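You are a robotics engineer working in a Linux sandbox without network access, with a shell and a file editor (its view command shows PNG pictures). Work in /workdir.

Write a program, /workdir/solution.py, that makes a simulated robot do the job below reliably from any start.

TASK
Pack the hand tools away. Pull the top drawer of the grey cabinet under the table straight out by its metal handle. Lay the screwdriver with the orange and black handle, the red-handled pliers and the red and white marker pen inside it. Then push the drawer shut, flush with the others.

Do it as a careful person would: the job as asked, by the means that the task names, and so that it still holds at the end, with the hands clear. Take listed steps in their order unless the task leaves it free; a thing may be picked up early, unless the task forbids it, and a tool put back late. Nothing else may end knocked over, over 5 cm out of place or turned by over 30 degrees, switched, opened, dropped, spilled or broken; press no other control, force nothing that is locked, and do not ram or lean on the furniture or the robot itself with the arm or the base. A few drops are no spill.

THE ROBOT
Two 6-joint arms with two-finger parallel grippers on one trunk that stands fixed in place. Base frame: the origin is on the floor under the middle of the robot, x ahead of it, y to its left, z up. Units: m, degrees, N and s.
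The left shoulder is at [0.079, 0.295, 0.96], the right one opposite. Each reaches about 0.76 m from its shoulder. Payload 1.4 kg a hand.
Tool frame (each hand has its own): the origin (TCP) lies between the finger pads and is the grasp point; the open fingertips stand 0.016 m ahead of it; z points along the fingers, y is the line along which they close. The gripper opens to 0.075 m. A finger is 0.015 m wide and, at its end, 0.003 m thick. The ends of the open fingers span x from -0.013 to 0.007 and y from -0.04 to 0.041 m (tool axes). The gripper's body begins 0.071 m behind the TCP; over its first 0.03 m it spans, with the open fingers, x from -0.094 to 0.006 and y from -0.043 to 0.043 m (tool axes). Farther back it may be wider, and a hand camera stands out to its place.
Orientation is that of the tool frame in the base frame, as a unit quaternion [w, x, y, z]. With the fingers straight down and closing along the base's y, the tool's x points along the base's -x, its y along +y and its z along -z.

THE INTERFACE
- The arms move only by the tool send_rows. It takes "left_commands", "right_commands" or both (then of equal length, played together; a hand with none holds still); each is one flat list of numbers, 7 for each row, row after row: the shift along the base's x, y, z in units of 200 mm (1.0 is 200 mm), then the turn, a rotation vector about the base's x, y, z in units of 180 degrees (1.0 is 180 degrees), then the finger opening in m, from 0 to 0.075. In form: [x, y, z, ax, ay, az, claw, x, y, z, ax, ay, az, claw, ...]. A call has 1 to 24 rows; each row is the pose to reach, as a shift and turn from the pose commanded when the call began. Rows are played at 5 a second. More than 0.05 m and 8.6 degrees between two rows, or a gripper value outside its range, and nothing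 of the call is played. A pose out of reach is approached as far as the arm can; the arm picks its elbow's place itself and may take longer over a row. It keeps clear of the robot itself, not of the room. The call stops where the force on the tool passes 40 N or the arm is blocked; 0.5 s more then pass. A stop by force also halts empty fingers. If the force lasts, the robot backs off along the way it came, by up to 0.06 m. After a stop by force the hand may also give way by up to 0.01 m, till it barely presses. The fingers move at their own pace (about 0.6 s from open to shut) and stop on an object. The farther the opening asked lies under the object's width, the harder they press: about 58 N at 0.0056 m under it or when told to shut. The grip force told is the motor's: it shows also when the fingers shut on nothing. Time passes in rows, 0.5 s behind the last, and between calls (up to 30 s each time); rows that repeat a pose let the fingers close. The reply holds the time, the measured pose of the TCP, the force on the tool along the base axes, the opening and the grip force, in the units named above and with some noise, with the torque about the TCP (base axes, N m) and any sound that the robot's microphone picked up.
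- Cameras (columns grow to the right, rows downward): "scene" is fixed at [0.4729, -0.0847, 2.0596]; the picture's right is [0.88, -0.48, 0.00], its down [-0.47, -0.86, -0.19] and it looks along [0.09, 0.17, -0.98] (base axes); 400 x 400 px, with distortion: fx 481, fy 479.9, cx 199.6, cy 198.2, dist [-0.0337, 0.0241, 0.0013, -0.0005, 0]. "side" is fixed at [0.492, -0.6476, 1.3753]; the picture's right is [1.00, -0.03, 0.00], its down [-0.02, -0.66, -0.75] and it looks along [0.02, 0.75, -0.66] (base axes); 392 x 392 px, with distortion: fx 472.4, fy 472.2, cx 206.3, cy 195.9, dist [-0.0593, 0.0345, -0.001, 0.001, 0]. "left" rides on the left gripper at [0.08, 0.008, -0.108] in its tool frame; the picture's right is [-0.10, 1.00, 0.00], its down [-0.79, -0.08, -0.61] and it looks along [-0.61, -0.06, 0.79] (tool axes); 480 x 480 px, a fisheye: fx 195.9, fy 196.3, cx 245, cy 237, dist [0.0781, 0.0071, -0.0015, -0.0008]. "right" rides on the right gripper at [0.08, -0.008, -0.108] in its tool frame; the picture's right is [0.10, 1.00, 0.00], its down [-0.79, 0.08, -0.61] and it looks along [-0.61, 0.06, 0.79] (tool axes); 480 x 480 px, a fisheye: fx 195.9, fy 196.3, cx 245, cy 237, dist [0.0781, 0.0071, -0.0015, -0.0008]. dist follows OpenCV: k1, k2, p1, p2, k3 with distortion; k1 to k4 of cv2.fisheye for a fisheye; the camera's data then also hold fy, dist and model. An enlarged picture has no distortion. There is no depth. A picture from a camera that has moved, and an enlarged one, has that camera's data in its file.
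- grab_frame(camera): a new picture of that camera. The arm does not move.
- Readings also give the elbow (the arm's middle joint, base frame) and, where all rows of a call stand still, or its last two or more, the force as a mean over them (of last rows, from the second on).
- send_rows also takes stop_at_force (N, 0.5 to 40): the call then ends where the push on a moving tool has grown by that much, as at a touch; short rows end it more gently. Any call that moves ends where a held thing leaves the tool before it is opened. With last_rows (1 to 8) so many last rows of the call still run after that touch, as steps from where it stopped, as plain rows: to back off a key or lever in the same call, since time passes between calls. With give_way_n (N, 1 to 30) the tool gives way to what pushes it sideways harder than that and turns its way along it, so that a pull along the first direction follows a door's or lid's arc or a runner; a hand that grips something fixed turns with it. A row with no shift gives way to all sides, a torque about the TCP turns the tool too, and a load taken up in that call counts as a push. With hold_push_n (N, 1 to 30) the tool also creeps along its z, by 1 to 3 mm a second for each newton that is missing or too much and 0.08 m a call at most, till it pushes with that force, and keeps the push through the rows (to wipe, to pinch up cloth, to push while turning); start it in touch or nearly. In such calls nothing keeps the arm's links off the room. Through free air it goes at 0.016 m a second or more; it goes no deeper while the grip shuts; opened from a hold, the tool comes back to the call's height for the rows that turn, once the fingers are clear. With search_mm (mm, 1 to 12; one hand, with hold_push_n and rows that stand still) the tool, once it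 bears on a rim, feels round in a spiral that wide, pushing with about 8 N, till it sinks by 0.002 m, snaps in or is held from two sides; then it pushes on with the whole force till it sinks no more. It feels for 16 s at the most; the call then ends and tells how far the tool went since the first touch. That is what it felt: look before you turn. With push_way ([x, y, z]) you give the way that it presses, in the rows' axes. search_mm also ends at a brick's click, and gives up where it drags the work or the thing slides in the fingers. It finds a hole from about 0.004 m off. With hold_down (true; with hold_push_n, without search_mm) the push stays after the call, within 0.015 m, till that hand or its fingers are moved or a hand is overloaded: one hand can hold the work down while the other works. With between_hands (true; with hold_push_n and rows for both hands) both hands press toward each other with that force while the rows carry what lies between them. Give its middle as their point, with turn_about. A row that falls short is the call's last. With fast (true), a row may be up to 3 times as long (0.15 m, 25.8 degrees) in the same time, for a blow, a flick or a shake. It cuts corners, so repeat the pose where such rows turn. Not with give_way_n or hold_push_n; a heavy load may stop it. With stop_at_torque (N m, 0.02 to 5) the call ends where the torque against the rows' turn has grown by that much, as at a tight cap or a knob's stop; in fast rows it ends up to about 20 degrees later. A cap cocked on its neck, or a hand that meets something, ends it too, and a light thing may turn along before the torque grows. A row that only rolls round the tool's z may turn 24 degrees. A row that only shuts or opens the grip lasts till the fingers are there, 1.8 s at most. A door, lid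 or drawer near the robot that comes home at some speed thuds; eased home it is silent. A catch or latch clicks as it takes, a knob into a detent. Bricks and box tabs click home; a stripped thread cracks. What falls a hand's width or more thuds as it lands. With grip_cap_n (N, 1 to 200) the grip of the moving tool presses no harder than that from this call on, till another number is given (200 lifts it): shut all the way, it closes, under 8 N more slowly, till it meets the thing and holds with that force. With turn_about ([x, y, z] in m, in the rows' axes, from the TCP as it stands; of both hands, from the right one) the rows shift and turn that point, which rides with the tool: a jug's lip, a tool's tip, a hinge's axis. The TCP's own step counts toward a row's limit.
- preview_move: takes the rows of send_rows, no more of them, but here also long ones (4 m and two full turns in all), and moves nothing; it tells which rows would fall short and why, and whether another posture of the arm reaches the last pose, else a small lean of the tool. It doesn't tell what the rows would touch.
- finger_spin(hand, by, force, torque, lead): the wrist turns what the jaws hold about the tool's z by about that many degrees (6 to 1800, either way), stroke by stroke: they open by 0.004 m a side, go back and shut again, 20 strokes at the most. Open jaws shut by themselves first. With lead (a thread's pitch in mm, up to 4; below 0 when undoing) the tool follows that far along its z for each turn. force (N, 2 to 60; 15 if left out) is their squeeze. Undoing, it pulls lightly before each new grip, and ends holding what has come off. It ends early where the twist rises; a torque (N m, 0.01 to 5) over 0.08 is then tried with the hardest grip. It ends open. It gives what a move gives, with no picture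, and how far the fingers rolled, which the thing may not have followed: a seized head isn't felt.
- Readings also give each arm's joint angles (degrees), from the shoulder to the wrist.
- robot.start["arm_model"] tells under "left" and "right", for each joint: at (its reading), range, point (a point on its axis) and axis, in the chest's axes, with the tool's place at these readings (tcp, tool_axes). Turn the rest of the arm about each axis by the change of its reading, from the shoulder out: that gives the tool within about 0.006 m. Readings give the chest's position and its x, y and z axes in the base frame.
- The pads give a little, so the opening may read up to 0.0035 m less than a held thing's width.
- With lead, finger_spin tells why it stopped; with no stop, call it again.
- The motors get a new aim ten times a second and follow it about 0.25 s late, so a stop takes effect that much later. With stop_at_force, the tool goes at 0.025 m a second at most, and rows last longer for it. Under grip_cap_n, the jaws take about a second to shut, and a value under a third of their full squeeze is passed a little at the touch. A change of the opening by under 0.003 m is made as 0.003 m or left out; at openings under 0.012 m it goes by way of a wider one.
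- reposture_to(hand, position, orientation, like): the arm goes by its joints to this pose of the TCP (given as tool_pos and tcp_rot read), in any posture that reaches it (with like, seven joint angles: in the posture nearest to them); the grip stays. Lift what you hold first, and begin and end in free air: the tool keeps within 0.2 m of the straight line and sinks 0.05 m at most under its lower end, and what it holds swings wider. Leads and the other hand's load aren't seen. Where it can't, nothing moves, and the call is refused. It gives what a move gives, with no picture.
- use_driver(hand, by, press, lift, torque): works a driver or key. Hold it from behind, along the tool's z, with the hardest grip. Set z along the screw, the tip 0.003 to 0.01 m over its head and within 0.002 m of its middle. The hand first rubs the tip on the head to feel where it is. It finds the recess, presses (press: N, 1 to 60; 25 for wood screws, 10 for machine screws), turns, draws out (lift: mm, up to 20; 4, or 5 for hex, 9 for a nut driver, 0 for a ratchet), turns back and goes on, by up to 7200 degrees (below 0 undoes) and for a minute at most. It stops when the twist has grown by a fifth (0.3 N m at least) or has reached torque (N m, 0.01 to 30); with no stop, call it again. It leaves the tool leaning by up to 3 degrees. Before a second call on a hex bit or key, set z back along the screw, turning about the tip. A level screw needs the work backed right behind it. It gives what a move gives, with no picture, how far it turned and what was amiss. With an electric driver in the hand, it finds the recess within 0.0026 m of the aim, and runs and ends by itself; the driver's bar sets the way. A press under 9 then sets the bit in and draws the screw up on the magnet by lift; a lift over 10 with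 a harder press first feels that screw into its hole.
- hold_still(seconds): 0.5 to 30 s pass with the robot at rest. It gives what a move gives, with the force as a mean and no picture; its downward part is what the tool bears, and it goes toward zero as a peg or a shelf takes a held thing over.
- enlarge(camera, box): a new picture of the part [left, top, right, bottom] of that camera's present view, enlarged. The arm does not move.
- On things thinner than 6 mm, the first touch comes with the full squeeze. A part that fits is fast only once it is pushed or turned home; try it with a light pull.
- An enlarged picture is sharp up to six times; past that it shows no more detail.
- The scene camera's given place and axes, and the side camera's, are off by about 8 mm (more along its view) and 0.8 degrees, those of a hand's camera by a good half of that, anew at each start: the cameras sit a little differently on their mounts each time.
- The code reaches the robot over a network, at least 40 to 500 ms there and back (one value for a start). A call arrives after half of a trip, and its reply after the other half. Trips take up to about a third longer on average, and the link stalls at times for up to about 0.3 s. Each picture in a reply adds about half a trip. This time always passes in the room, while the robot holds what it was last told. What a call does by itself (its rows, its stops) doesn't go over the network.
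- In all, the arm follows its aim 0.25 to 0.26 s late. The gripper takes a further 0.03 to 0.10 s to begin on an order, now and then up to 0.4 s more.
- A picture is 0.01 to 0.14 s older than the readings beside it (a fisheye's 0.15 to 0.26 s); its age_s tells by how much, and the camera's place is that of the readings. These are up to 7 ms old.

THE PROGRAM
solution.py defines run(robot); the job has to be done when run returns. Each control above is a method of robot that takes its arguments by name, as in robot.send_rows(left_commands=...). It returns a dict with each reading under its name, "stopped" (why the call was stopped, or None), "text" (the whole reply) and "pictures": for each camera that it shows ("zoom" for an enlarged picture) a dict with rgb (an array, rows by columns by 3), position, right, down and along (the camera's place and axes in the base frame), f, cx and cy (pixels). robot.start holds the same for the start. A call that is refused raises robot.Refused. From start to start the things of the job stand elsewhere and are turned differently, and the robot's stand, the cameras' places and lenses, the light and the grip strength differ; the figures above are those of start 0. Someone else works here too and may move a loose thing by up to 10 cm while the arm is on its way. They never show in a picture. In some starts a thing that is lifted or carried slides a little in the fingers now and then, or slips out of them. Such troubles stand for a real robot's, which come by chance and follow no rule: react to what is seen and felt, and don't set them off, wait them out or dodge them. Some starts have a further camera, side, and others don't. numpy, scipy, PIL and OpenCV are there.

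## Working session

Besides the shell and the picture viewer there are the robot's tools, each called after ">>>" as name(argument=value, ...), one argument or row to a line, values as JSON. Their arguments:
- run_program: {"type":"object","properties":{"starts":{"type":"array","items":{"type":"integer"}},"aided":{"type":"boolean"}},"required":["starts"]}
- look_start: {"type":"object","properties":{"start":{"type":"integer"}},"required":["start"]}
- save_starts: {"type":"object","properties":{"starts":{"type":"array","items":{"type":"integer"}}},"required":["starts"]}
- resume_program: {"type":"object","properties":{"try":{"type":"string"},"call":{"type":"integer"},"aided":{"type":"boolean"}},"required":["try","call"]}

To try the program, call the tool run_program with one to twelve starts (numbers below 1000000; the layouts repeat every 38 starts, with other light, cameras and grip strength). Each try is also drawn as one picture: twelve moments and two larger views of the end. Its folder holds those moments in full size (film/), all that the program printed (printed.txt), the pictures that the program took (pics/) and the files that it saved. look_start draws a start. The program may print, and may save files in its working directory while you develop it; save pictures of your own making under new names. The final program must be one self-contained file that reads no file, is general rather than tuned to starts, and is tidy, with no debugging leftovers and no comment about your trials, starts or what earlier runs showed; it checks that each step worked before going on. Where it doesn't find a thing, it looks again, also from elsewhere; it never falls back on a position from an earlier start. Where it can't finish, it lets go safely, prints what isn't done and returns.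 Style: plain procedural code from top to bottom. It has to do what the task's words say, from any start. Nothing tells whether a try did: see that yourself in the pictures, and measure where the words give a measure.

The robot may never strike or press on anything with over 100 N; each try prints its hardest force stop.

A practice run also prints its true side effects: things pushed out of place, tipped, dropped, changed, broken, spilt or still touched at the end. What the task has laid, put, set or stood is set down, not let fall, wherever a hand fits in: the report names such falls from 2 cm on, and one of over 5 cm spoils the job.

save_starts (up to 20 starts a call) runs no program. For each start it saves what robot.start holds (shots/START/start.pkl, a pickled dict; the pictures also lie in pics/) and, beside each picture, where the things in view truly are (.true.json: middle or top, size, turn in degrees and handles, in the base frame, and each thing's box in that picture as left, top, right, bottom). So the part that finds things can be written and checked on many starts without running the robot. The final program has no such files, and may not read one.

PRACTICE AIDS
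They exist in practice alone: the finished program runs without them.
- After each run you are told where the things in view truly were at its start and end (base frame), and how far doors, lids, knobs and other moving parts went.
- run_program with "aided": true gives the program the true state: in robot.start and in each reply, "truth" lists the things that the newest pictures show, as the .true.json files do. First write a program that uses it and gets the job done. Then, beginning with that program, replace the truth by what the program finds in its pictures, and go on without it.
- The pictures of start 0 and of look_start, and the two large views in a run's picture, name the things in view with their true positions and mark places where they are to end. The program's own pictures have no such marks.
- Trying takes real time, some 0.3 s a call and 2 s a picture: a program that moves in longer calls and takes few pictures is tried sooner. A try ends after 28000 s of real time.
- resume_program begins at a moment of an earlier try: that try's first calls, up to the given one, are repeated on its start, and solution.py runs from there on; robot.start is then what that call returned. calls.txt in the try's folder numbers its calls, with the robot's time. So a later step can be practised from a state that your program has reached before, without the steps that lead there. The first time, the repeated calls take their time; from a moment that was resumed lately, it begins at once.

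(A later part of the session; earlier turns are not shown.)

```bash
cd /workdir; cat src/c_arm.py src/d_plan.py
```

```text
# ---------------------------------------------------------------- the arms' geometry

def joints_for(hand, poses):
    """Joint angles that come nearest to the poses of a hand, and whether they reach them."""
    x, y, z = np.moveaxis(poses[..., :3, :3], -1, 0)
    wrist = poses[..., :3, 3] - poses[..., :3, :3] @ WRIST_TO_TCP - ARM_BASE * [1, SIDE[hand], 1]
    swing = np.arctan2(wrist[..., 1], wrist[..., 0])
    cos, sin = np.cos(swing), np.sin(swing)
    dip = np.pi - np.arctan2(z[..., 0] * cos + z[..., 1] * sin, -z[..., 2])
    out = np.hypot(wrist[..., 0], wrist[..., 1]) - SHOULDER_OUT - WRIST * np.sin(dip)
    up = wrist[..., 2] - WRIST * np.cos(dip)
    chord, lower = np.clip(np.hypot(out, up), 0.05, LONGEST_CHORD), np.hypot(FOREARM, ELBOW_OFFSET)
    shoulder = np.arctan2(out, up) - np.arccos((UPPER_ARM ** 2 + chord ** 2 - lower ** 2) / (2 * UPPER_ARM * chord))
    elbow = np.arccos((chord ** 2 - UPPER_ARM ** 2 - lower ** 2) / (2 * UPPER_ARM * lower))
    elbow = elbow + np.arctan2(ELBOW_OFFSET, FOREARM)
    normal = np.stack([-np.cos(dip) * cos, -np.cos(dip) * sin, np.sin(dip)], -1)
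    yaw = np.arcsin(np.clip(z[..., 1] * cos - z[..., 0] * sin, -1, 1))
    roll = np.arctan2((y * normal).sum(-1), -(x * normal).sum(-1))
    joints = np.degrees(np.stack([swing, shoulder, elbow, dip - shoulder - elbow, yaw, roll], -1))
    allowed = np.clip(joints, LOWEST, HIGHEST)
    return allowed, (allowed == joints).all(-1) & (chord == np.hypot(out, up))


def arm_at(hand, joints):
    """The hand's poses at these joint angles, and the middles of balls along the arm."""
    swing, shoulder, elbow, pitch, yaw, roll = np.moveaxis(np.radians(joints), -1, 0)[..., None]
    out = np.cos(swing) * [1, 0, 0] + np.sin(swing) * [0, 1, 0]
    sideways = np.cross(UP, out)

    def way(dip):
        return out * np.sin(dip) + UP * np.cos(dip)

    bend = ARM_BASE * [1, SIDE[hand], 1] + SHOULDER_OUT * out + UPPER_ARM * way(shoulder)
    knuckle = bend + ELBOW_OFFSET * way(shoulder + elbow - np.pi / 2)
    cuff = knuckle + FOREARM * way(shoulder + elbow)
    ahead, normal = way(shoulder + elbow + pitch), way(shoulder + elbow + pitch - np.pi / 2)
    wrist, beside = cuff + WRIST * ahead, sideways * np.cos(yaw) - ahead * np.sin(yaw)
    poses = np.tile(np.eye(4), out.shape[:-1] + (1, 1))
    poses[..., :3, 0] = beside * np.sin(roll) - normal * np.cos(roll)
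    poses[..., :3, 1] = beside * np.cos(roll) + normal * np.sin(roll)
    poses[..., :3, 2] = ahead * np.cos(yaw) + sideways * np.sin(yaw)
    poses[..., :3, 3] = wrist + poses[..., :3, :3] @ WRIST_TO_TCP
    forearm = [start + share * (cuff - start) for start in (bend, knuckle) for share in (0, 0.35, 0.6, 0.8)]
    return poses, np.stack(forearm + [cuff, wrist + 0.062 * normal], -2)


def pose_at(hand, joints):
    return arm_at(hand, joints)[0]


def finger_balls(opening, side):
    return (FINGER_BALLS + [0, opening / 2, 0, 0]) * [1, side, 1, 1]


def tool_balls(name):
    """A tool's shape as balls in its own frame, whose origin lies on the surface under it."""
    balls = []
    for x0, y0, x1, y1, half, _ in STROKES[name]:
        inset = min(half, (x1 - x0) / 2)
        for x, y in np.linspace((x0 + inset, y0), (x1 - inset, y1), 1 + int((x1 - x0) / 0.03)):
            balls.append((x, y, HALF_HEIGHT[name], half))
    return np.array(balls)


def load_balls(name):
    """The room that a held tool may take up, since it never sits quite where it was meant to."""
    balls = tool_balls(name)
    ends = [balls[side * balls[:, 0] == (side * balls[:, 0]).max()] + [side * 0.02, 0, 0, 0] for side in (-1, 1)]
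    return np.vstack([balls, *ends])


def furniture_boxes(pulled):
    """The table, the cabinet and its drawer as boxes (low corner, high corner) in the cabinet's frame."""
    front, wall = pulled - HANDLE_OUT, DRAWER_HALF + 0.01
    return np.array([[(-2, -2, TABLE_Z - 0.03), (TABLE_LIP, 2, TABLE_Z)],
                     [(-2, -wall, 0), (front, wall, DRAWER_FLOOR_Z)],
                     [(-2, -2, FRONT_TOP_Z), (-HANDLE_OUT, 2, TABLE_Z - 0.03)],
                     [(-2, DRAWER_HALF, 0), (front, wall, DRAWER_WALL_Z)],
                     [(-2, -wall, 0), (front, -DRAWER_HALF, DRAWER_WALL_Z)],
                     [(front - FRONT_THICK, -FRONT_HALF, 0), (front, FRONT_HALF, FRONT_TOP_Z)],
                     [(-2, -wall, 0), (front - FRONT_THICK - DRAWER_DEEP, wall, DRAWER_WALL_Z)]])


def box_distance(points, boxes):
    """Distance of points to the nearest box; below zero inside one."""
    nearest, coordinates = np.inf, np.moveaxis(points, -1, 0).reshape(3, -1)
    for low, high in boxes[..., None]:
        outside = np.maximum(low - coordinates, coordinates - high)
        nearest = np.minimum(nearest, np.sqrt((np.maximum(outside, 0) ** 2).sum(0)) + np.minimum(outside.max(0), 0))
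    return nearest.reshape(points.shape[:-1])


def body_balls(hand, joints, opening, load=()):
    """Middles and radii of the balls of an arm, its hand and the hand's load."""
    poses, arm = arm_at(hand, joints)
    own = np.vstack([finger_balls(opening, 1), finger_balls(opening, -1), BODY_BALLS, *load])
    return np.concatenate([moved(poses, own[:, :3]), arm], -2), np.r_[own[:, 3], np.full(arm.shape[-2], 0.034)]


def in_cabinet(job, points):
    """Points of the base frame, expressed in the cabinet's frame."""
    return (points - job.cabinet[:3, 3]) @ job.cabinet[:3, :3]


def clearance(job, middles, radii):
    """Free room between each ball and the furniture or the robot's trunk."""
    furniture = box_distance(in_cabinet(job, middles), furniture_boxes(job.pulled))
    return np.minimum(furniture, box_distance(middles, ROBOT_BOXES)) - radii


def crowding(room, wished):
    """A cost that grows as the room around the balls falls short of the wished room."""
    return (np.maximum(1 - room / wished, 0) ** 2).sum(-1)


# ---------------------------------------------------------------- planning

def grid(*axes):
    """Every combination of the given values, as one flat array for each axis."""
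    return [axis.ravel() for axis in np.meshgrid(*axes)]


def clutter_room(job, middles, radii):
    """Free room between each ball and the loose things that are not being handled."""
    return np.minimum(job.clutter.query(middles, distance_upper_bound=0.07)[0], 1) - radii


def strain(job, hand, poses, opening):
    """The cost of putting a hand at each pose; infinite where it cannot go."""
    joints, reached = joints_for(hand, poses)
    joints, costs = joints[reached], np.full(len(poses), np.inf)
    balls = body_balls(hand, joints, opening)
    room = clearance(job, *balls)
    below_table = poses[reached, 2, 3] < TABLE_Z
    costs[reached] = (np.where(room.min(-1) > 0.001, crowding(room, 0.02), np.inf)
                      + 6 * crowding(room[:, 2 * len(FINGER_BALLS):], 0.028) * below_table
                      + crowding(clutter_room(job, *balls), 0.012)
                      + 0.5 * crowding(np.minimum(joints - LOWEST, HIGHEST - joints), 12)
                      + 2 * crowding(joints[:, 2:3], 65))
    return costs


def possible_grips(job, tool, place):
    """All ways in which either hand can grip a tool that lies at a place, the cheapest first.

    A grip's hold is the hand's pose in the tool's frame. Its laying is the same for setting down:
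    pliers that are held by one handle go with the other one raised, so that they do not swing open.
    """
    spots, half = np.array(GRIP_SPOTS[tool.name]), HALF_HEIGHT[tool.name]
    edges = [splayed(tool.name, spots[:, :2] + spots[:, 2:3] * [0, side], tool.splay)[:, 1] for side in (-0.5, 0.5)]
    spots[:, 1], spots[:, 2] = np.mean(edges, axis=0), edges[1] - edges[0]
    index, flip, lean, pitch = grid(range(len(spots)), (0, 180), range(-40, 41, 5), range(-20, 46, 5))
    x, y, width, opening, costs = spots[index].T
    holds = pose_of(x, y, half, flip, lean, pitch) @ FINGERS_DOWN
    rise_x, rise_y, rise_z = np.abs(holds[:, 2, :3]).T
    holds = holds @ pose_of(0, 0, (half - 0.0055 * rise_x - width / 2 * rise_y) / rise_z - FINGERTIP)
    layings = pose_of(x, y, half, 0, -12 * np.sign(y.round(3))) @ pose_of(-x, -y, -half) @ holds
    uneven = width * rise_y / half
    costs += (pitch / 45) ** 2 + 2.5 * uneven ** 2 + 0.5 * uneven
    costs[(uneven > 1.35) | (opening - width < 0.02)] = np.inf
    grips = []
    for hand in SIDE:
        traits = np.stack(np.broadcast_arrays(SIDE[hand], flip, index, lean, pitch), -1)
        total = costs + sum((traits == failed) @ SETBACK_COSTS for failed in job.setbacks[tool.name])
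        for value in set(opening):
            total[opening == value] += strain(job, hand, place @ holds[opening == value], value)
        grips += [SimpleNamespace(hand=hand, hold=holds[i], laying=layings[i], width=width[i], opening=opening[i],
                                  cost=total[i], traits=traits[i]) for i in np.flatnonzero(np.isfinite(total))]
    return sorted(grips, key=lambda grip: grip.cost)


def resting_places(job, name, relay):
    """Where a tool may be laid, and the cost of each: in the drawer or, as a relay, on the table before it."""
    balls = load_balls(name)
    out, across, yaw = grid(np.arange(0, 0.2, 0.02), np.linspace(-0.05, 0.05, 11), range(0, 360, 15))
    places = pose_of(out, across, DRAWER_FLOOR_Z, yaw)
    middles = moved(places, balls[:, :3])
    room = box_distance(middles, furniture_boxes(job.pulled)[2:]) - balls[:, 3]
    fits = (room.min(1) > 0.008) & (middles[..., 0].min(1) > -HANDLE_OUT)
    costs = crowding(room, 0.03) + 4 * out + ((abs(across) - LANES[name]) / 0.03) ** 2 * (LANES[name] > 0)
    costs += 60 * LANES[name] * np.sin(np.radians(yaw)) ** 2

    def cramped(spots):
        return crowding(clutter_room(job, moved(spots, balls[:, :3]), balls[:, 3]), 0.015)

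    places = job.cabinet @ places[fits]
    costs = costs[fits] + cramped(places)
    if not relay:
        return places, costs
    inward, across, yaw = grid((0, 0.03, 0.06), np.arange(-0.3, 0.16, 0.03), (-15, 0, 15, 165, 180, 195))
    stops = job.cabinet @ pose_of(TABLE_LIP + balls[:, 0].min() - inward, across, TABLE_Z, yaw)
    stretch = np.linalg.norm(stops[:, :2, 3] - ARM_BASE[:2] * [1, SIDE["right"]], axis=1)
    stop_costs = costs.min() + RELAY_COST + 20 * (stretch - stretch.min()) + cramped(stops)
    return np.vstack([places, stops]), np.r_[costs, stop_costs]


def plan_transfer(job, tool, relay, former=None):
    """The cheapest grip together with a goal at which to lay the tool, or None if it is out of reach.

    Distances are seen only roughly, so a tool that seems just too far is taken to lie a little nearer.
    """
    goals, goal_costs = resting_places(job, tool.name, relay)
    best, least = None, np.inf
    for nearer in (0, 0.015, 0.03, 0.045, 0.06):
        for grip in possible_grips(job, tool, shifted(tool.place, -nearer * tool.place[:3, 3] * [1, 1, 0])):
            changes = 0 if former is None else (grip.traits != former.traits).sum()
            totals = grip.cost + 0.3 * changes + goal_costs
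            hopeful = totals < least
            if hopeful.any():
                totals[hopeful] += strain(job, grip.hand, goals[hopeful] @ grip.laying, grip.width + LET_GO)
            if totals.min() < least:
                best, least = grip, totals.min()
                best.goal = goals[totals.argmin()]
        if best is not None:
            break
    return best
```

```bash
cd /workdir; cat src/e_move.py
```

```text
# ---------------------------------------------------------------- moving

def read_pose(job, hand):
    pose = pose_of(*job.reading[f"{hand}_tool_pos"])
    pose[:3, :3] = Rotation.from_quat(np.roll(job.reading[f"{hand}_tcp_rot"], -1)).as_matrix()
    return pose


def tcp_of(job, hand):
    return np.array(job.reading[f"{hand}_tool_pos"])


def gap_of(job, hand):
    return job.reading[f"{hand}_finger_gap"]


def support(job, hand):
    """The upward force on a hand."""
    return job.reading[f"{hand}_force"][2]


def holding(job, hand):
    return job.opening[hand] == 0 and gap_of(job, hand) > 0.004


def shifted(pose, shift):
    return pose_of(*shift) @ pose


def turn_between(start, end):
    """Rotation vector, in degrees about the base's axes, from one pose to another."""
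    return Rotation.from_matrix(end[..., :3, :3] @ np.swapaxes(start[..., :3, :3], -1, -2)).as_rotvec(degrees=True)


def evened(hand, path, step):
    """A path of joint angles, spaced anew so that the hand goes at most a step or 6 degrees at a time."""
    poses = pose_at(hand, path)
    lengths = np.maximum(np.linalg.norm(np.diff(poses[:, :3, 3], axis=0), axis=1) / step,
                         np.linalg.norm(turn_between(poses[:-1], poses[1:]), axis=1) / 6)
    gone = np.r_[0, np.cumsum(lengths + 1e-9)]
    marks = np.linspace(0, gone[-1], int(gone[-1]) + 2)
    return np.stack([np.interp(marks, gone, joint) for joint in path.T], -1)


def play(job, hand, path, step, rest=0, **options):
    """Takes a hand along a path of joint angles and lets it rest for some rows. False if it was stopped."""
    poses = pose_at(hand, np.vstack([evened(hand, path, step)[1:]] + [path[-1]] * rest))
    for part in np.split(poses, range(24, len(poses), 24)):
        rows = np.c_[(part - job.aim[hand])[:, :3, 3] / 0.2, turn_between(job.aim[hand], part) / 180,
                     np.full(len(part), job.opening[hand])]
        job.reading = job.robot.send_rows(**{f"{hand}_commands": rows.ravel().tolist()}, **options)
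        if job.reading["stopped"] or "out of reach" in job.reading["text"]:
            job.aim[hand] = read_pose(job, hand)
            return False
        job.aim[hand] = part[-1]
    return True


def straight_path(hand, start, end):
    """Joint angles along a straight line, the hand turning the way round that its wrist allows."""
    shares, turn, paths = np.linspace(0, 1, 40)[:, None], turn_between(start, end), []
    angle = np.linalg.norm(turn)
    for way_round in [turn, turn * (1 - 360 / angle)] if angle > 60 else [turn]:
        poses = start + shares[..., None] * (end - start)
        poses[:, :3, :3] = Rotation.from_rotvec(shares * way_round, degrees=True).as_matrix() @ start[:3, :3]
        paths.append(joints_for(hand, poses)[0])
    return min(paths, key=lambda path: abs(np.diff(path, axis=0)).max())


def reach(job, hand, pose, step=SLOW, **options):
    return play(job, hand, straight_path(hand, job.aim[hand], pose), step, **options)


def nudge(job, hand, shift, **options):
    return reach(job, hand, shifted(job.aim[hand], shift), **options)


def set_fingers(job, hand, opening, **options):
    job.opening[hand] = min(opening, 0.075)
    return reach(job, hand, job.aim[hand], rest=5, **options)


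def settle(job, hand, pose):
    """Goes gently to a pose, and aims past it while friction keeps the hand off it. False if it meets something."""
    free = reach(job, hand, pose, stop_at_force=20)
    for _ in range(3):
        miss = pose[:3, 3] - tcp_of(job, hand)
        if free and np.linalg.norm(miss) > 0.003:
            free = nudge(job, hand, np.clip(miss, -0.005, 0.005))
    return free


def cleared(job, hand, path, load):
    """Bends a path of joint angles away from whatever it passes closely, leaving its ends in place."""
    path = evened(hand, path, 0.012)
    index = np.arange(len(path))[:, None]
    freedom = np.minimum(1, np.minimum(index, index[::-1]) / 5)
    probes = np.vstack([np.zeros(6), 0.2 * np.eye(6)])
    for _ in range(60):
        costs = crowding(clearance(job, *body_balls(hand, path[:, None] + probes, job.opening[hand], load)), 0.03)
        slope = np.clip((costs[:, 1:] - costs[:, :1]) / 0.2, -1, 1)
        path = np.clip(path - 0.5 * freedom * ndimage.gaussian_filter1d(slope * freedom, 2, axis=0), LOWEST, HIGHEST)
        path = joints_for(hand, pose_at(hand, path))[0]
    room = clearance(job, *body_balls(hand, path, job.opening[hand], load)).min(1)
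    if room.min() < min(0, room[0], room[-1]) - 0.005:
        raise RuntimeError(f"the {hand} arm has no clear way")
    return path


def follow(job, hand, path, step, load=()):
    """Goes along a cleared path, and on again if stopped on the way. Ends early if the load is lost."""
    for _ in range(3):
        path = cleared(job, hand, path, load)
        if play(job, hand, path, step) or (load and not holding(job, hand)):
            return
        now = joints_for(hand, job.aim[hand])[0]
        ahead = min(abs(path - now).max(1).argmin() + 4, len(path) - 1)
        path = np.vstack([np.linspace(now, path[ahead], 20), path[ahead:]])
    raise RuntimeError(f"the {hand} arm is blocked")


def travel(job, hand, *poses):
    """Swings an empty hand through the poses by its joints."""
    corners = joints_for(hand, np.array([job.aim[hand], *poses]))[0]
    follow(job, hand, np.vstack([np.linspace(start, end, 60) for start, end in zip(corners, corners[1:])]), BRISK)


def carry(job, hand, load, *poses):
    """Takes a loaded hand through the poses along straight lines."""
    legs = [straight_path(hand, start, end) for start, end in zip([job.aim[hand], *poses], poses)]
    follow(job, hand, np.vstack(legs), STEADY, [load])


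def park(job, hand):
    """Takes a hand to its own side, out of the other's way and out of the cameras' view."""
    pose = pose_at(hand, PARKED[hand])
    if not np.allclose(job.aim[hand], pose, atol=0.005):
        travel(job, hand, shifted(job.aim[hand], UP * np.clip(0.9 - job.aim[hand][2, 3], 0, 0.1)), pose)


def feel_down(job, hand, goal, way):
    """Lowers a hand along a way through the goal until it bears on something.

    The force readings are much friction, so a touch is told mainly by the hand's no longer sinking.
    Gives the height over the goal at which it came to rest.
    """
    drift = (job.aim[hand][:3, 3] - tcp_of(job, hand)) * [0.7, 0.7, 0]
    reach(job, hand, shifted(goal, drift - 0.025 * way))
    stalls = 0
    for _ in range(16):
        if "forearm" in job.reading["text"]:    # it has met the table's edge
            goal, stalls = shifted(goal, 0.015 * job.cabinet[:3, 0]), 0
            nudge(job, hand, 0.015 * job.cabinet[:3, 0])
        miss = goal[:3, 3] - tcp_of(job, hand)
        steering = np.clip(0.6 * (miss - way * miss[2] / way[2]), -0.004, 0.004)
        before = tcp_of(job, hand)[2]
        nudge(job, hand, -0.005 * UP if stalls else 0.005 * way / -way[2] + steering)
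        stalls = stalls + 1 if before - tcp_of(job, hand)[2] < 0.002 else 0
        if stalls >= (2 if before - goal[2, 3] < 0.012 else 4) or (stalls and support(job, hand) > 9):
            break
    return tcp_of(job, hand)[2] - goal[2, 3]


def bear_lightly(job, hand):
    """Makes a hand that is in touch press firmly enough to stay down, yet leave its fingers free to slide."""
    for _ in range(5):
        if not 4.5 < support(job, hand) < 8.5:
            nudge(job, hand, 0.003 * np.sign(support(job, hand) - 6) * UP)
```

```bash
cd /workdir; cat src/f_job.py; cat src/z_dev.py
```

```text
# ---------------------------------------------------------------- looking

def look(job, camera):
    """A new picture. That of a hand's camera is corrected for its mount and tells which pixels the hand hides."""
    if camera not in SIDE:
        return job.robot.grab_frame(camera=camera)["pictures"][camera]
    job.reading = job.robot.hold_still(seconds=0.5)
    pic = dict(job.robot.grab_frame(camera=camera)["pictures"][camera])
    pose, gap = read_pose(job, camera), gap_of(job, camera)
    job.mount[camera] = max(job.mount[camera], find_mount(pic, pose, gap), key=lambda mount: mount[1])
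    pic["position"] = pic["position"] + pose[:3, :3] @ job.mount[camera][0]
    shown = np.ones(pic["rgb"].shape[:2], np.uint8)
    for side in (-1, 1):
        finger = (np.vstack([FINGER_OUTLINE, FINGER_ROOT]) + [0, gap / 2, 0]) * [1, side, 1]
        pixels = np.int32(project(pic, moved(pose, finger)))
        cv2.fillConvexPoly(shown, cv2.convexHull(pixels), 0)
        shown[pixels[-1, 1] - 20:] = 0
    pic["shown"] = cv2.erode(shown, np.ones((9, 9), np.uint8))
    return pic


def views_of_table(job):
    """Pictures of the table: first from the fixed cameras, then from the left hand swung over it."""
    for hand in SIDE:
        park(job, hand)
    for camera in ("scene", "side"):
        if camera in job.robot.start["pictures"]:
            yield look(job, camera)
    job.opening["left"] = 0.075
    for swing, shoulder in ((35, 5), (-20, 5), (-35, 35), (5, 35), (45, 35)):
        travel(job, "left", pose_at("left", (swing, shoulder, 90 - shoulder, 84, 0, 0)))
        yield look(job, "left")


def note_clutter(job, pic, tool):
    """Notes what else lies on the table, as points of another colour than the wood. Wide things count as taller."""
    view = level_view(pic, tool.place[:2, 3], 0.6, TABLE_Z + 0.008, 0.004)
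    points = np.dstack([view.xy, np.full(view.seen.shape, TABLE_Z + 0.012)])
    on_table = (view.seen > 0) & (in_cabinet(job, points)[..., 0] < -0.03)
    hue = view.colour[..., :2]
    odd = on_table & (np.linalg.norm(hue - np.median(hue[on_table], axis=0), axis=-1) > 0.16)
    balls = splayed(tool.name, tool_balls(tool.name), tool.splay)
    for middle, radius in zip(moved(tool.place, balls[:, :3]), balls[:, 3]):
        odd &= np.linalg.norm(points - middle, axis=-1) > radius + 0.018
    low, tall = [points[ndimage.binary_opening(odd, np.ones((size, size)))] for size in (2, 7)]
    job.table_things = np.vstack([low, tall + 0.02 * UP])


def mind_clutter(job):
    """Sets what the hands keep clear of: the things on the table and the tools already packed."""
    laid = [moved(place, np.insert(tool_pattern(name, WOOD, 0.004, 0.0)[0], 2, HALF_HEIGHT[name], axis=1))
            for name, place in job.packed.items()]
    job.clutter = cKDTree(np.vstack([job.table_things, *laid]))


def seek_on_table(job, name):
    for pic in views_of_table(job):
        tool = find_tool(pic, name, job.cabinet @ pose_of(-0.25, -0.2, TABLE_Z), 0.55)
        if tool.score > SURE_MATCH[name] and in_cabinet(job, tool.place[:3, 3])[0] < TABLE_LIP + 0.015:
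            note_clutter(job, pic, tool)
            return tool
    return None


def seek_in_drawer(job, name):
    """Looks for a tool in the open drawer with the right hand's camera, if need be from two places."""
    park(job, "left")
    job.opening["right"] = 0.075
    for out, z, yaw in ((0.08, 0.78, 180), (0.1, 0.7, 215)):
        travel(job, "right", job.cabinet @ pose_of(out, 0, z, yaw, 0, 10) @ FINGERS_DOWN)
        tool = find_tool(look(job, "right"), name, job.cabinet @ pose_of(0.06, 0, DRAWER_FLOOR_Z), 0.18)
        if tool.score > SURE_MATCH[name]:
            return tool
    return None


# ---------------------------------------------------------------- the drawer

def handle_pose(job, pulled):
    """The right hand's pose on the bar: slanted under the table while the drawer is in, upright when out."""
    lean, pitch = np.interp(pulled, (0, 0.1, 0.3), (52, 32, 10)), np.interp(pulled, (0, 0.3), (0, -18))
    outs, *others = np.transpose(sorted(job.track))
    across, z = [np.interp(pulled, outs, values) for values in others]
    return job.cabinet @ pose_of(pulled, across, z, 90, lean, pitch) @ FINGERS_DOWN


def hand_out(job):
    """How far out from the shut handle the right hand is."""
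    return in_cabinet(job, tcp_of(job, "right"))[0]


def sight_cabinet(job, leeway):
    """Corrects the cabinet's frame by what the right hand's camera sees. False if that is no cabinet."""
    cabinet, share = find_cabinet(look(job, "right"), tcp_of(job, "right"), job.cabinet, leeway)
    if share > 0.5:
        job.cabinet, job.track = shifted(cabinet, -cabinet[2, 3] * UP), [(0, 0, HANDLE_Z + cabinet[2, 3])]
    return share > 0.5


def locate_cabinet(job):
    """Finds the table's edge from above, and then the cabinet under it with the right hand's camera."""
    for pic in views_of_table(job):
        length, heading, distance = find_table_edge(pic)
        for along in (0.0, 0.2, -0.15) if length > 0.15 else ():
            edge = pose_of(distance / np.cos(np.radians(heading)), 0, 0, heading + 180)
            job.cabinet = edge @ pose_of(-TABLE_LIP, along, 0)
            travel(job, "right", job.cabinet @ pose_of(0.17, 0.0, 0.63, 90, 30, -15) @ FINGERS_DOWN)
            if sight_cabinet(job, 0.08):
                return
    raise RuntimeError("the cabinet was not found")


def slide_along(job, poses):
    return play(job, "right", joints_for("right", np.array([job.aim["right"], *poses]))[0], SLOW)


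def on_bar(job):
    return 0.007 < gap_of(job, "right") < 0.018


def pull_out(job):
    """Draws the bar outward in stages, noting its track: the aim gives way to where the runners lead the hand."""
    for goal in np.linspace(job.pulled, DRAWER_TRAVEL + 0.005, 5)[1:]:
        aim, tcp = in_cabinet(job, [job.aim["right"][:3, 3], tcp_of(job, "right")])
        job.track.append(tuple(tcp + np.clip(aim - tcp, -0.005, 0.005)))
        slide_along(job, handle_pose(job, np.linspace(aim[0], goal, 10)))
        job.pulled = hand_out(job)
        if not on_bar(job):
            break


def open_drawer(job):
    """Grips the top drawer's bar and pulls it straight out, taking hold anew if the bar is missed or lost."""
    for attempt in range(7):
        job.opening["right"], expected = 0.045, handle_pose(job, job.pulled)
        travel(job, "right", expected @ pose_of(0, 0, -0.055 - 0.005 * attempt))
        if job.pulled < 0.01 and not sight_cabinet(job, 0.015):
            continue
        if np.linalg.norm(handle_pose(job, job.pulled) - expected) > 0.015:    # look again from the new place
            continue
        if settle(job, "right", handle_pose(job, job.pulled)):
            set_fingers(job, "right", 0.0, grip_cap_n=15)
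        if on_bar(job):
            pull_out(job)
        opened = on_bar(job) and job.pulled > 0.25
        set_fingers(job, "right", 0.04, grip_cap_n=200)
        reach(job, "right", job.aim["right"] @ pose_of(0, 0, -0.045))
        if opened:
            return
    raise RuntimeError("the drawer could not be pulled out")


def push_home(job):
    """Pushes on in small steps. True once the catch clicks, or the hand stalls where the other fronts are."""
    stalls, clicked = 0, job.reading.get("heard") == "click"
    for _ in range(20):
        before = hand_out(job)
        nudge(job, "right", -0.005 * job.cabinet[:3, 0], step=0.003)
        stalls = stalls + 1 if before - hand_out(job) < 0.002 else 0
        clicked |= job.reading.get("heard") == "click"
        if stalls >= (2 if clicked else 4):
            break
    return clicked or hand_out(job) < -0.023


def shut_drawer(job):
    """Pushes the drawer's front in with shut fingers, over its bar."""
    park(job, "left")
    job.opening["right"] = 0.0
    outs = np.linspace(DRAWER_TRAVEL - 0.015, -0.01, 40)
    aside = job.cabinet[:3, 1]
    poses = shifted(handle_pose(job, outs), (*0.07 * aside[:2], np.interp(outs, (0.1, 0.25), (0.02, 0.03))))
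    travel(job, "right", shifted(poses[0], 0.08 * aside + 0.04 * UP))
    settle(job, "right", poses[0])
    slide_along(job, poses)
    shut = push_home(job)
    job.pulled = 0.0 if shut else hand_out(job) + 0.03
    nudge(job, "right", 0.08 * job.cabinet[:3, 0] + 0.03 * UP)
    return shut


# ---------------------------------------------------------------- the tools

def way_down(pose):
    """The steepest way down that keeps a thing between the fingers."""
    way = pose[:3, 1] * pose[2, 1] - UP
    return way / np.linalg.norm(way)


def approach(job, tool, relay):
    """Brings a hand over a tool, correcting the tool's place by its camera. Gives the plan once that holds."""
    plan = None
    for height in (HIGH_LOOK, LOW_LOOK) * 3:
        mind_clutter(job)
        plan = plan_transfer(job, tool, relay, plan)
        if plan is None:
            raise RuntimeError(f"the {tool.name} is out of reach")
        park(job, "left" if plan.hand == "right" else "right")
        job.opening[plan.hand] = 0.075
        travel(job, plan.hand, shifted(tool.place @ plan.hold, -height * way_down(tool.place @ plan.hold)))
        pic = look(job, plan.hand)
        pic["position"] -= SAG * UP
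        seen = find_tool(pic, tool.name, tool.place, 0.15, tracking=True)
        if seen.score < 0.47:
            break
        shift = (seen.place - tool.place)[:3, 3]
        along, across, _ = shift @ tool.place[:3, :3]
        steady = abs(along) < 0.04 and abs(across) < 0.015 and abs(turn_between(tool.place, seen.place)[2]) < 8
        if height == LOW_LOOK and steady:
            tool.place = seen.place @ pose_of(-along, 0, 0)    # a low, slanting view tells little about distance
            return plan
        if np.linalg.norm(shift) < 0.035:    # the cameras disagree this much about the tool's neighbours, too
            job.table_things += shift
        tool.place, tool.splay = seen.place, seen.splay
    job.setbacks[tool.name].append(plan.traits)
    return None


def pick_up(job, tool, plan):
    """Closes the fingers on a tool, their tips kept on the table. If they miss it, they open and rise again."""
    hand, pose = plan.hand, tool.place @ plan.hold
    way, rise, spare = way_down(pose), pose[2, 1], (plan.opening - plan.width) / 2
    set_fingers(job, hand, plan.opening)
    if feel_down(job, hand, pose @ pose_of(0, spare * np.clip(rise, -0.45, 0.45), 0), way) < 0.025:
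        for opening in np.linspace(plan.opening, plan.width + 0.004, 4)[1:]:
            bear_lightly(job, hand)
            job.opening[hand] = opening
            nudge(job, hand, way * spare * abs(rise) / 3)
        bear_lightly(job, hand)
        set_fingers(job, hand, 0.0)
        if abs(gap_of(job, hand) - plan.width) < 0.01:
            return True
    set_fingers(job, hand, plan.opening)
    reach(job, hand, shifted(pose, -LOW_LOOK * way))
    return False


def way_to_goal(job, plan, load):
    """The hand's poses from carrying height down to just over the goal; for the drawer, round the table's edge."""
    if plan.goal[2, 3] > FRONT_TOP_Z:
        return [shifted(plan.goal @ plan.laying, height * UP) for height in (CARRY_HEIGHT, CARRY_HEIGHT, 0.05)]
    pose = np.linalg.inv(job.cabinet) @ plan.goal @ plan.laying
    balls = np.vstack([BODY_BALLS, load])
    out = max(0, TABLE_LIP + 0.03 - (moved(pose, balls[:, :3])[:, 0] - balls[:, 3]).min())
    high = TABLE_Z + CARRY_HEIGHT - DRAWER_FLOOR_Z
    shifts = [(-0.05 - pose[0, 3], 0, high), (out, 0, high), (out, 0, 0.13), (0, 0, 0.04)]
    return [job.cabinet @ shifted(pose, shift) for shift in shifts]


def set_down(job, hand, pose):
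    """Lowers the held tool until it bears, lets go and draws the fingers off. False if it was lost before."""
    feel_down(job, hand, pose, -UP)
    held = holding(job, hand)
    nudge(job, hand, 0.006 * UP)
    set_fingers(job, hand, gap_of(job, hand) + LET_GO)
    nudge(job, hand, -0.05 * way_down(pose))
    return held


def lay_down(job, tool, plan):
    """Carries the held tool to its goal, over table and drawer only. False if it slipped out on the way."""
    hand, load = plan.hand, load_balls(tool.name)
    load[:, :3] = moved(np.linalg.inv(plan.hold), load[:, :3])
    way = way_to_goal(job, plan, load)
    carry(job, hand, load, shifted(tool.place @ plan.laying, CARRY_HEIGHT * UP), *way[:-1])
    if holding(job, hand):
        if plan.goal[2, 3] < FRONT_TOP_Z:
            look(job, hand)
        carry(job, hand, load, way[-1])
    laid = holding(job, hand) and set_down(job, hand, plan.goal @ plan.laying)
    if job.aim[hand][2, 3] < TABLE_Z:
        travel(job, hand, *[pose for pose in way[:0:-1] if pose[2, 3] > job.aim[hand][2, 3]])
    return laid


def pack_tool(job, name):
    """Brings one tool from the table into the drawer, starting afresh whenever it has moved or slipped."""
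    relay, left_at = True, None
    for _ in range(8):
        tool = seek_on_table(job, name)
        if tool is None:
            break
        plan, left_at = approach(job, tool, relay), None
        if plan is None:
            continue
        if not (pick_up(job, tool, plan) and lay_down(job, tool, plan)):
            job.setbacks[name].append(plan.traits)
        elif plan.goal[2, 3] > FRONT_TOP_Z:
            relay = False
        else:
            left_at = plan.goal
            if seek_in_drawer(job, name):
                break
    if left_at is None:
        fallen = None if tool else seek_in_drawer(job, name)
        if fallen is None:
            raise RuntimeError(f"the {name} could not be {'picked up' if tool else 'found'}")
        left_at = fallen.place
    job.packed[name] = left_at


def let_go(job):
    """Sets down whatever the hands hold, right under them, and takes them out of the way."""
    for hand in SIDE:
        try:
            if holding(job, hand):
                out, _, z = in_cabinet(job, job.aim[hand][:3, 3])
                surface_z = TABLE_Z if out < TABLE_LIP and z > TABLE_Z - 0.03 else DRAWER_FLOOR_Z
                set_down(job, hand, shifted(job.aim[hand], (surface_z + FINGERTIP - z) * UP))
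            park(job, hand)
        except (RuntimeError, job.robot.Refused) as trouble:
            print(f"The {hand} hand could not be taken away: {trouble}.")


def run(robot):
    job = SimpleNamespace(robot=robot, reading=robot.start, cabinet=pose_of(0, 0, 0, 180),
                          pulled=0.0, packed={}, setbacks={name: [] for name in STROKES},
                          opening=dict.fromkeys(SIDE, 0.075), mount=dict.fromkeys(SIDE, (np.zeros(3), 0.42)))
    job.aim = {hand: read_pose(job, hand) for hand in SIDE}
    try:
        locate_cabinet(job)
        open_drawer(job)
        for name in STROKES:
            try:
                pack_tool(job, name)
            except RuntimeError as trouble:
                print(f"Trouble: {trouble}.")
                let_go(job)
        shut_drawer(job)
    except (RuntimeError, robot.Refused) as trouble:
        print(f"Stopped: {trouble}.")
    let_go(job)
    undone = [f"the {name} is not in the drawer" for name in STROKES if name not in job.packed]
    undone += ["the drawer is not shut"] if job.pulled > 0 else []
    print(f"Not done: {'; '.join(undone)}." if undone else "The three tools are in the drawer, and it is shut.")


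# ---- dev wrapper
import pickle as _pk, time as _tm, traceback as _tb
np.set_printoptions(precision=1, suppress=True, linewidth=220)
_D = SimpleNamespace(n=0, truth={}, job=None, name=None, plan=None)
_EXTRA = True
_N = {'screwdriver': 'cross screwdriver', 'pliers': 'pliers', 'marker': 'marker pen'}
def _log(*a):
    with open('log.txt', 'a') as f: print(*a, file=f)
def _fmt(v):
    if isinstance(v, np.ndarray) and v.shape == (4, 4):
        return f"<{v[0,3]:.3f},{v[1,3]:.3f},{v[2,3]:.3f},{np.degrees(np.arctan2(v[1,0],v[0,0])):.0f}>"
    if isinstance(v, SimpleNamespace):
        if hasattr(v, 'robot'): _D.job = v; return ''
        if hasattr(v, 'hold'): return f"[{v.hand} {' '.join(str(k) for k in v.traits[1:])} {v.cost:.1f} goal{_fmt(np.linalg.inv(_D.job.cabinet)@v.goal)}]"
        if hasattr(v, 'splay'): return f'{v.name[:3]} {v.score:.2f}' + (f' sp{v.splay:.2f}' if v.name == 'pliers' else '')
        return 'ns'
    if isinstance(v, dict): return 'pic'
    if isinstance(v, (tuple, list)): return '(' + ' '.join(_fmt(x) for x in v) + ')'
    if isinstance(v, (float, np.floating)): return f'{v:.3f}'
    if isinstance(v, np.ndarray): return _fmt(v.tolist()) if v.size <= 6 else 'arr'
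    return str(v)
class _Spy:
    def __init__(s, r): s.r = r; s.start = r.start; s.Refused = r.Refused; s.note(r.start)
    def note(s, r):
        for t in r.get('truth', []):
            o = _D.truth.get(t['name']); _D.truth[t['name']] = t
            if o and t['name'] in ('cross screwdriver','pliers','marker pen','hex key','sponge','parts brush') and 'centre' in t and _D.job and min(_D.job.opening.values()) > 0 and np.linalg.norm(np.subtract(t['centre'], o['centre'])) > 0.008:
                _log('## moved', _D.n, t['name'], np.subtract(t['centre'], o['centre']) * 1000, t.get('yaw', 0) - o.get('yaw', 0))
    def __getattr__(s, k):
        def f(**kw):
            r = getattr(s.r, k)(**kw); _D.n += 1; s.note(r)
            if k == 'send_rows':
                h = 'left' if 'left_commands' in kw else 'right'; rows = np.reshape(kw[h + '_commands'], (-1, 7))
                aim = _D.job.aim[h][:3, 3] + rows[-1, :3] * .2; p = np.array(r[h + '_tool_pos'])
                extra = {a: b for a, b in r.items() if a not in s.start and 'mean' not in a and 'allow' not in a and a != 'stops so far'}
                _log(f"      .{_D.n} {h[0]}{len(rows)} t{r['clock']}", p * 1000, 'lag', (p - aim) * 1000, 'rot', turn_between(_D.job.aim[h], _read_pose(SimpleNamespace(reading=r), h)) - rows[-1, 3:6] * 180, 'F', np.array(r[h + '_force']), 'gap', r[h + '_finger_gap'], r[h + '_grip_force'], np.delete(r[h + '_joint angles'], 2).round().astype(int))
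                t = _D.truth.get(_N.get(_D.name))
                if t and rows[-1, 6] == 0 and _D.plan and _D.plan.hand == h:
                    e = _read_pose(SimpleNamespace(reading=r), h) @ np.linalg.inv(_D.plan.hold)
                    _log('      .  inhand', moved(np.linalg.inv(e), [t['centre']])[0] * 1000, round((t.get('yaw', 0) - np.degrees(np.arctan2(e[1, 0], e[0, 0])) + 180) % 360 - 180), t.get('tilt'))
                if r['stopped'] or extra: _log('!!', _D.n, '/'.join(f.name for f in _tb.extract_stack()[-9:-2] if f.name != 'f'), str(r['stopped'] or extra)[:70])
            return r
        return f
def _true(n):
    t = _D.truth.get(n)
    return _fmt(np.linalg.inv(_D.truth['H']) @ pose_of(*t['centre'], t.get('yaw', 0))) + f"t{t.get('tilt')}" if t and 'H' in _D.truth else ''
def _wrap(name):
    g = globals()[name]
    def f(*a, **kw):
        if name == 'pack_tool': _D.name = a[1]
        if name == 'pick_up': _D.plan = a[2]
        if name == 'shut_drawer': _D.plan = None; _log('IN', *[_true(n) for n in (*_N.values(), 'hex key')], _D.truth.get('top drawer', {}).get('now'))
        r = g(*a, **kw); more = ''
        if name == 'lay_down': more = 'TRUE' + _true(_N[a[1].name])
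        if name == 'look':
            _pk.dump(dict(pic=r, reading=_D.job.reading, truth=dict(_D.truth), cabinet=_D.job.cabinet, pulled=_D.job.pulled), open(f'p{_D.n:03d}_{a[1]}.pkl', 'wb')); _D.cam = a[1]; return r
        if name == 'find_tool':
            t = _D.truth.get(_N[a[1]]); more = _D.cam[0] + ('D' if r.place[2, 3] < .6 else '') + (' ERR' + _fmt(np.linalg.inv(pose_of(*t['centre'], t.get('yaw', 0))) @ r.place) if t else _fmt(r.place))
        if name == 'find_cabinet' and 'H' in _D.truth: more = 'ERR' + _fmt(np.linalg.inv(_D.truth['H']) @ r[0])
        if name == 'open_drawer': more = _fmt(_D.job.pulled) + f" true {_D.truth.get('top drawer', {}).get('now')}"
        if name == 'push_home': more = _fmt(in_cabinet(a[0], tcp_of(a[0], 'right')))
        _log(_D.n, name, _fmt(r), more); return r
    globals()[name] = f
for _n in ('look find_tool find_cabinet find_mount find_table_edge plan_transfer feel_down pick_up lay_down pack_tool open_drawer shut_drawer push_home').split():
    if _n in globals(): _wrap(_n)
_read_pose = read_pose
def read_pose(job, hand):
    _D.job = job; return _read_pose(job, hand)
_run = run
def run(robot):
    spy = _Spy(robot); t = _tm.process_time()
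    if 'top drawer' in _D.truth: _D.truth['H'] = pose_of(*_D.truth['top drawer']['handles'][0][:2], 0, -135)
    try: _run(spy)
    except Exception: _log(_tb.format_exc()); print(_tb.format_exc()[-400:])
    _log('cpu', round(_tm.process_time() - t), 'calls', _D.n)
```

```bash
cd /workdir; cat ov.py; cat ev.sh lg.sh cl.sh mk.sh; cat t29.py; ls runs | tail -20
```

```text
"""python3 ov.py cols size file[:tool].. -> v/a.png with mask outline and fit"""
import sys,pickle,glob
from sol_dev import *
from mont import mont
N={'screwdriver':'cross screwdriver','pliers':'pliers','marker':'marker pen'}
ims=[];lab=[]
for a in sys.argv[3:]:
    f,*n=a.split(':');f=glob.glob(f'runs/{f}*.pkl')[0];d=pickle.load(open(f,'rb'));pic=d['pic'];im=pic['rgb'][...,::-1].copy();l=f[5:-4].replace('start','')
    if 'shown' in pic: cv2.drawContours(im,cv2.findContours(pic['shown'],cv2.RETR_LIST,cv2.CHAIN_APPROX_NONE)[0],-1,(0,255,0),1)
    ims.append(im);lab.append(l)
mont(ims,'v/a.png',int(sys.argv[1]),int(sys.argv[2]),lab)
#!/bin/bash
# unusual events of a run
for d in runs/$1_start*; do echo "== ${d#*start} $(grep -c find_cabinet $d/log.txt)cab $(grep -c pick_up $d/log.txt)pick $(grep '^IN' $d/log.txt | sed 's/0\././g;s/,\.5[0-9]*,/,/g;s/t[0-9]*//g') $(grep push_home $d/log.txt | grep -v '!!'| cut -d' ' -f3-)"; grep -E '^!!|False|## moved|Error' $d/log.txt | grep -v "push_home.*click" | awk -F'[][]' '/moved/{split($2,a," "); if (a[1]*a[1]+a[2]*a[2]+a[3]*a[3]<400) next} {print "   " $0}' | sed 's/  */ /g;s/0\././g' | cut -c1-150; done
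#!/bin/bash
# lg.sh run start.. : short log
r=$1; shift
for s in "$@"; do echo "== $s $(cat runs/${r}_start$s/printed.txt | grep -v 'three tools')"; grep -v '^      \.\|find_mount\|find_table_edge\|pack_tool\|^  \|Traceback\|^cpu' runs/${r}_start$s/log.txt | sed 's/find_tool //;s/^[0-9]* plan_transfer/  /;s/0\.760,//;s/0\.516,//;s/lay_down/lay/;s/find_cabinet (<[^>]*>/cab (/;s/\([^0-9]\)0\./\1./g;s/goal//;s/ERR//;s/left/L/;s/right/R/;s/^[0-9]* feel_down/  fd/;s/^[0-9]* pick_up/  pick/' | awk '/^  /{printf "%s",$0;next}{printf "\n%s",$0}END{print ""}' | sed 's/  */ /g' | cut -c1-220; done
#!/bin/bash
# cl.sh run start from to : per-call lines
awk -v a=$3 -v b=$4 '/^      \.[0-9]/{n=substr($1,2)+0;p=(n>=a&&n<=b);if(p)printf "\n%s",$0;next} /inhand/{if(p)printf " %s",$0}END{print ""}' runs/$1_start$2/log.txt | sed 's/\([0-9]\)\.[0-9]\?\([] ]\)/\1\2/g; s/  */ /g; s/\[ /[/g; s/ \]/]/g; s/ t[0-9]* / /; s/\. inhand/ih/'
#!/bin/bash
cd /workdir; export OMP_NUM_THREADS=1; (python3 -W ignore mock.py 0 2 $1 > /tmp/m0 & python3 -W ignore mock.py 1 2 $1 > /tmp/m1; wait); cat /tmp/m0 /tmp/m1 | grep -c ' in '; sort -n /tmp/m0 /tmp/m1 | grep '[A-Z]' | sed 's/  */ /g;s/[lr][0-9]*([^)]*) //g;s/run\///;s/pack_tool\///' | cut -c1-170
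import sys,pickle,glob,time
from multiprocessing import Pool
from sol_dev import *
def one(f):
    cv2.setNumThreads(1)
    d=pickle.load(open(f,'rb'));H=pose_of(*d['truth']['top drawer']['handles'][0][:2],0,-135);first=f==sorted(glob.glob(f[:-14]+'p*right.pkl'))[0];out=[]
    rng=np.random.default_rng(3);t=time.time()
    for k in range(3):
        g=d['cabinet']@pose_of(*(rng.normal(size=3)*[.012,.03 if first else .01,0]*(k>0)))
        c,s=find_cabinet(d['pic'],d['reading']['right_tool_pos'],g,.08 if first else .015);out.append(np.r_[(np.linalg.inv(H)@c)[:3,3]*1000,s*100])
    out=np.array(out)
    return f"{out[0].round().astype(int)}"+(f' SPREAD {out[1:].round().astype(int).tolist()}' if np.ptp(out[:,:3],axis=0).max()>7 else ''),(time.time()-t)/3
if __name__=='__main__':
    F={}
    for d in sorted(glob.glob(sys.argv[1])): F[d.split('start')[1]]=sorted(glob.glob(d+'/p*right.pkl'))[:2]
    R=Pool(2).map(one,[f for v in F.values() for f in v])
    for k,a,b in zip(F,R[::2],R[1::2]): print(k,a[0],b[0])
    print(R[0][1])
012_start5
012_start9
013_start40
013_start44
013_start45
013_start48
013_start49
013_start50
013_start55
013_start56
013_start60
013_start61
013_start73
013_start75
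016_start44
016_start45
016_start63
016_start68
016_start71
016_start75
```

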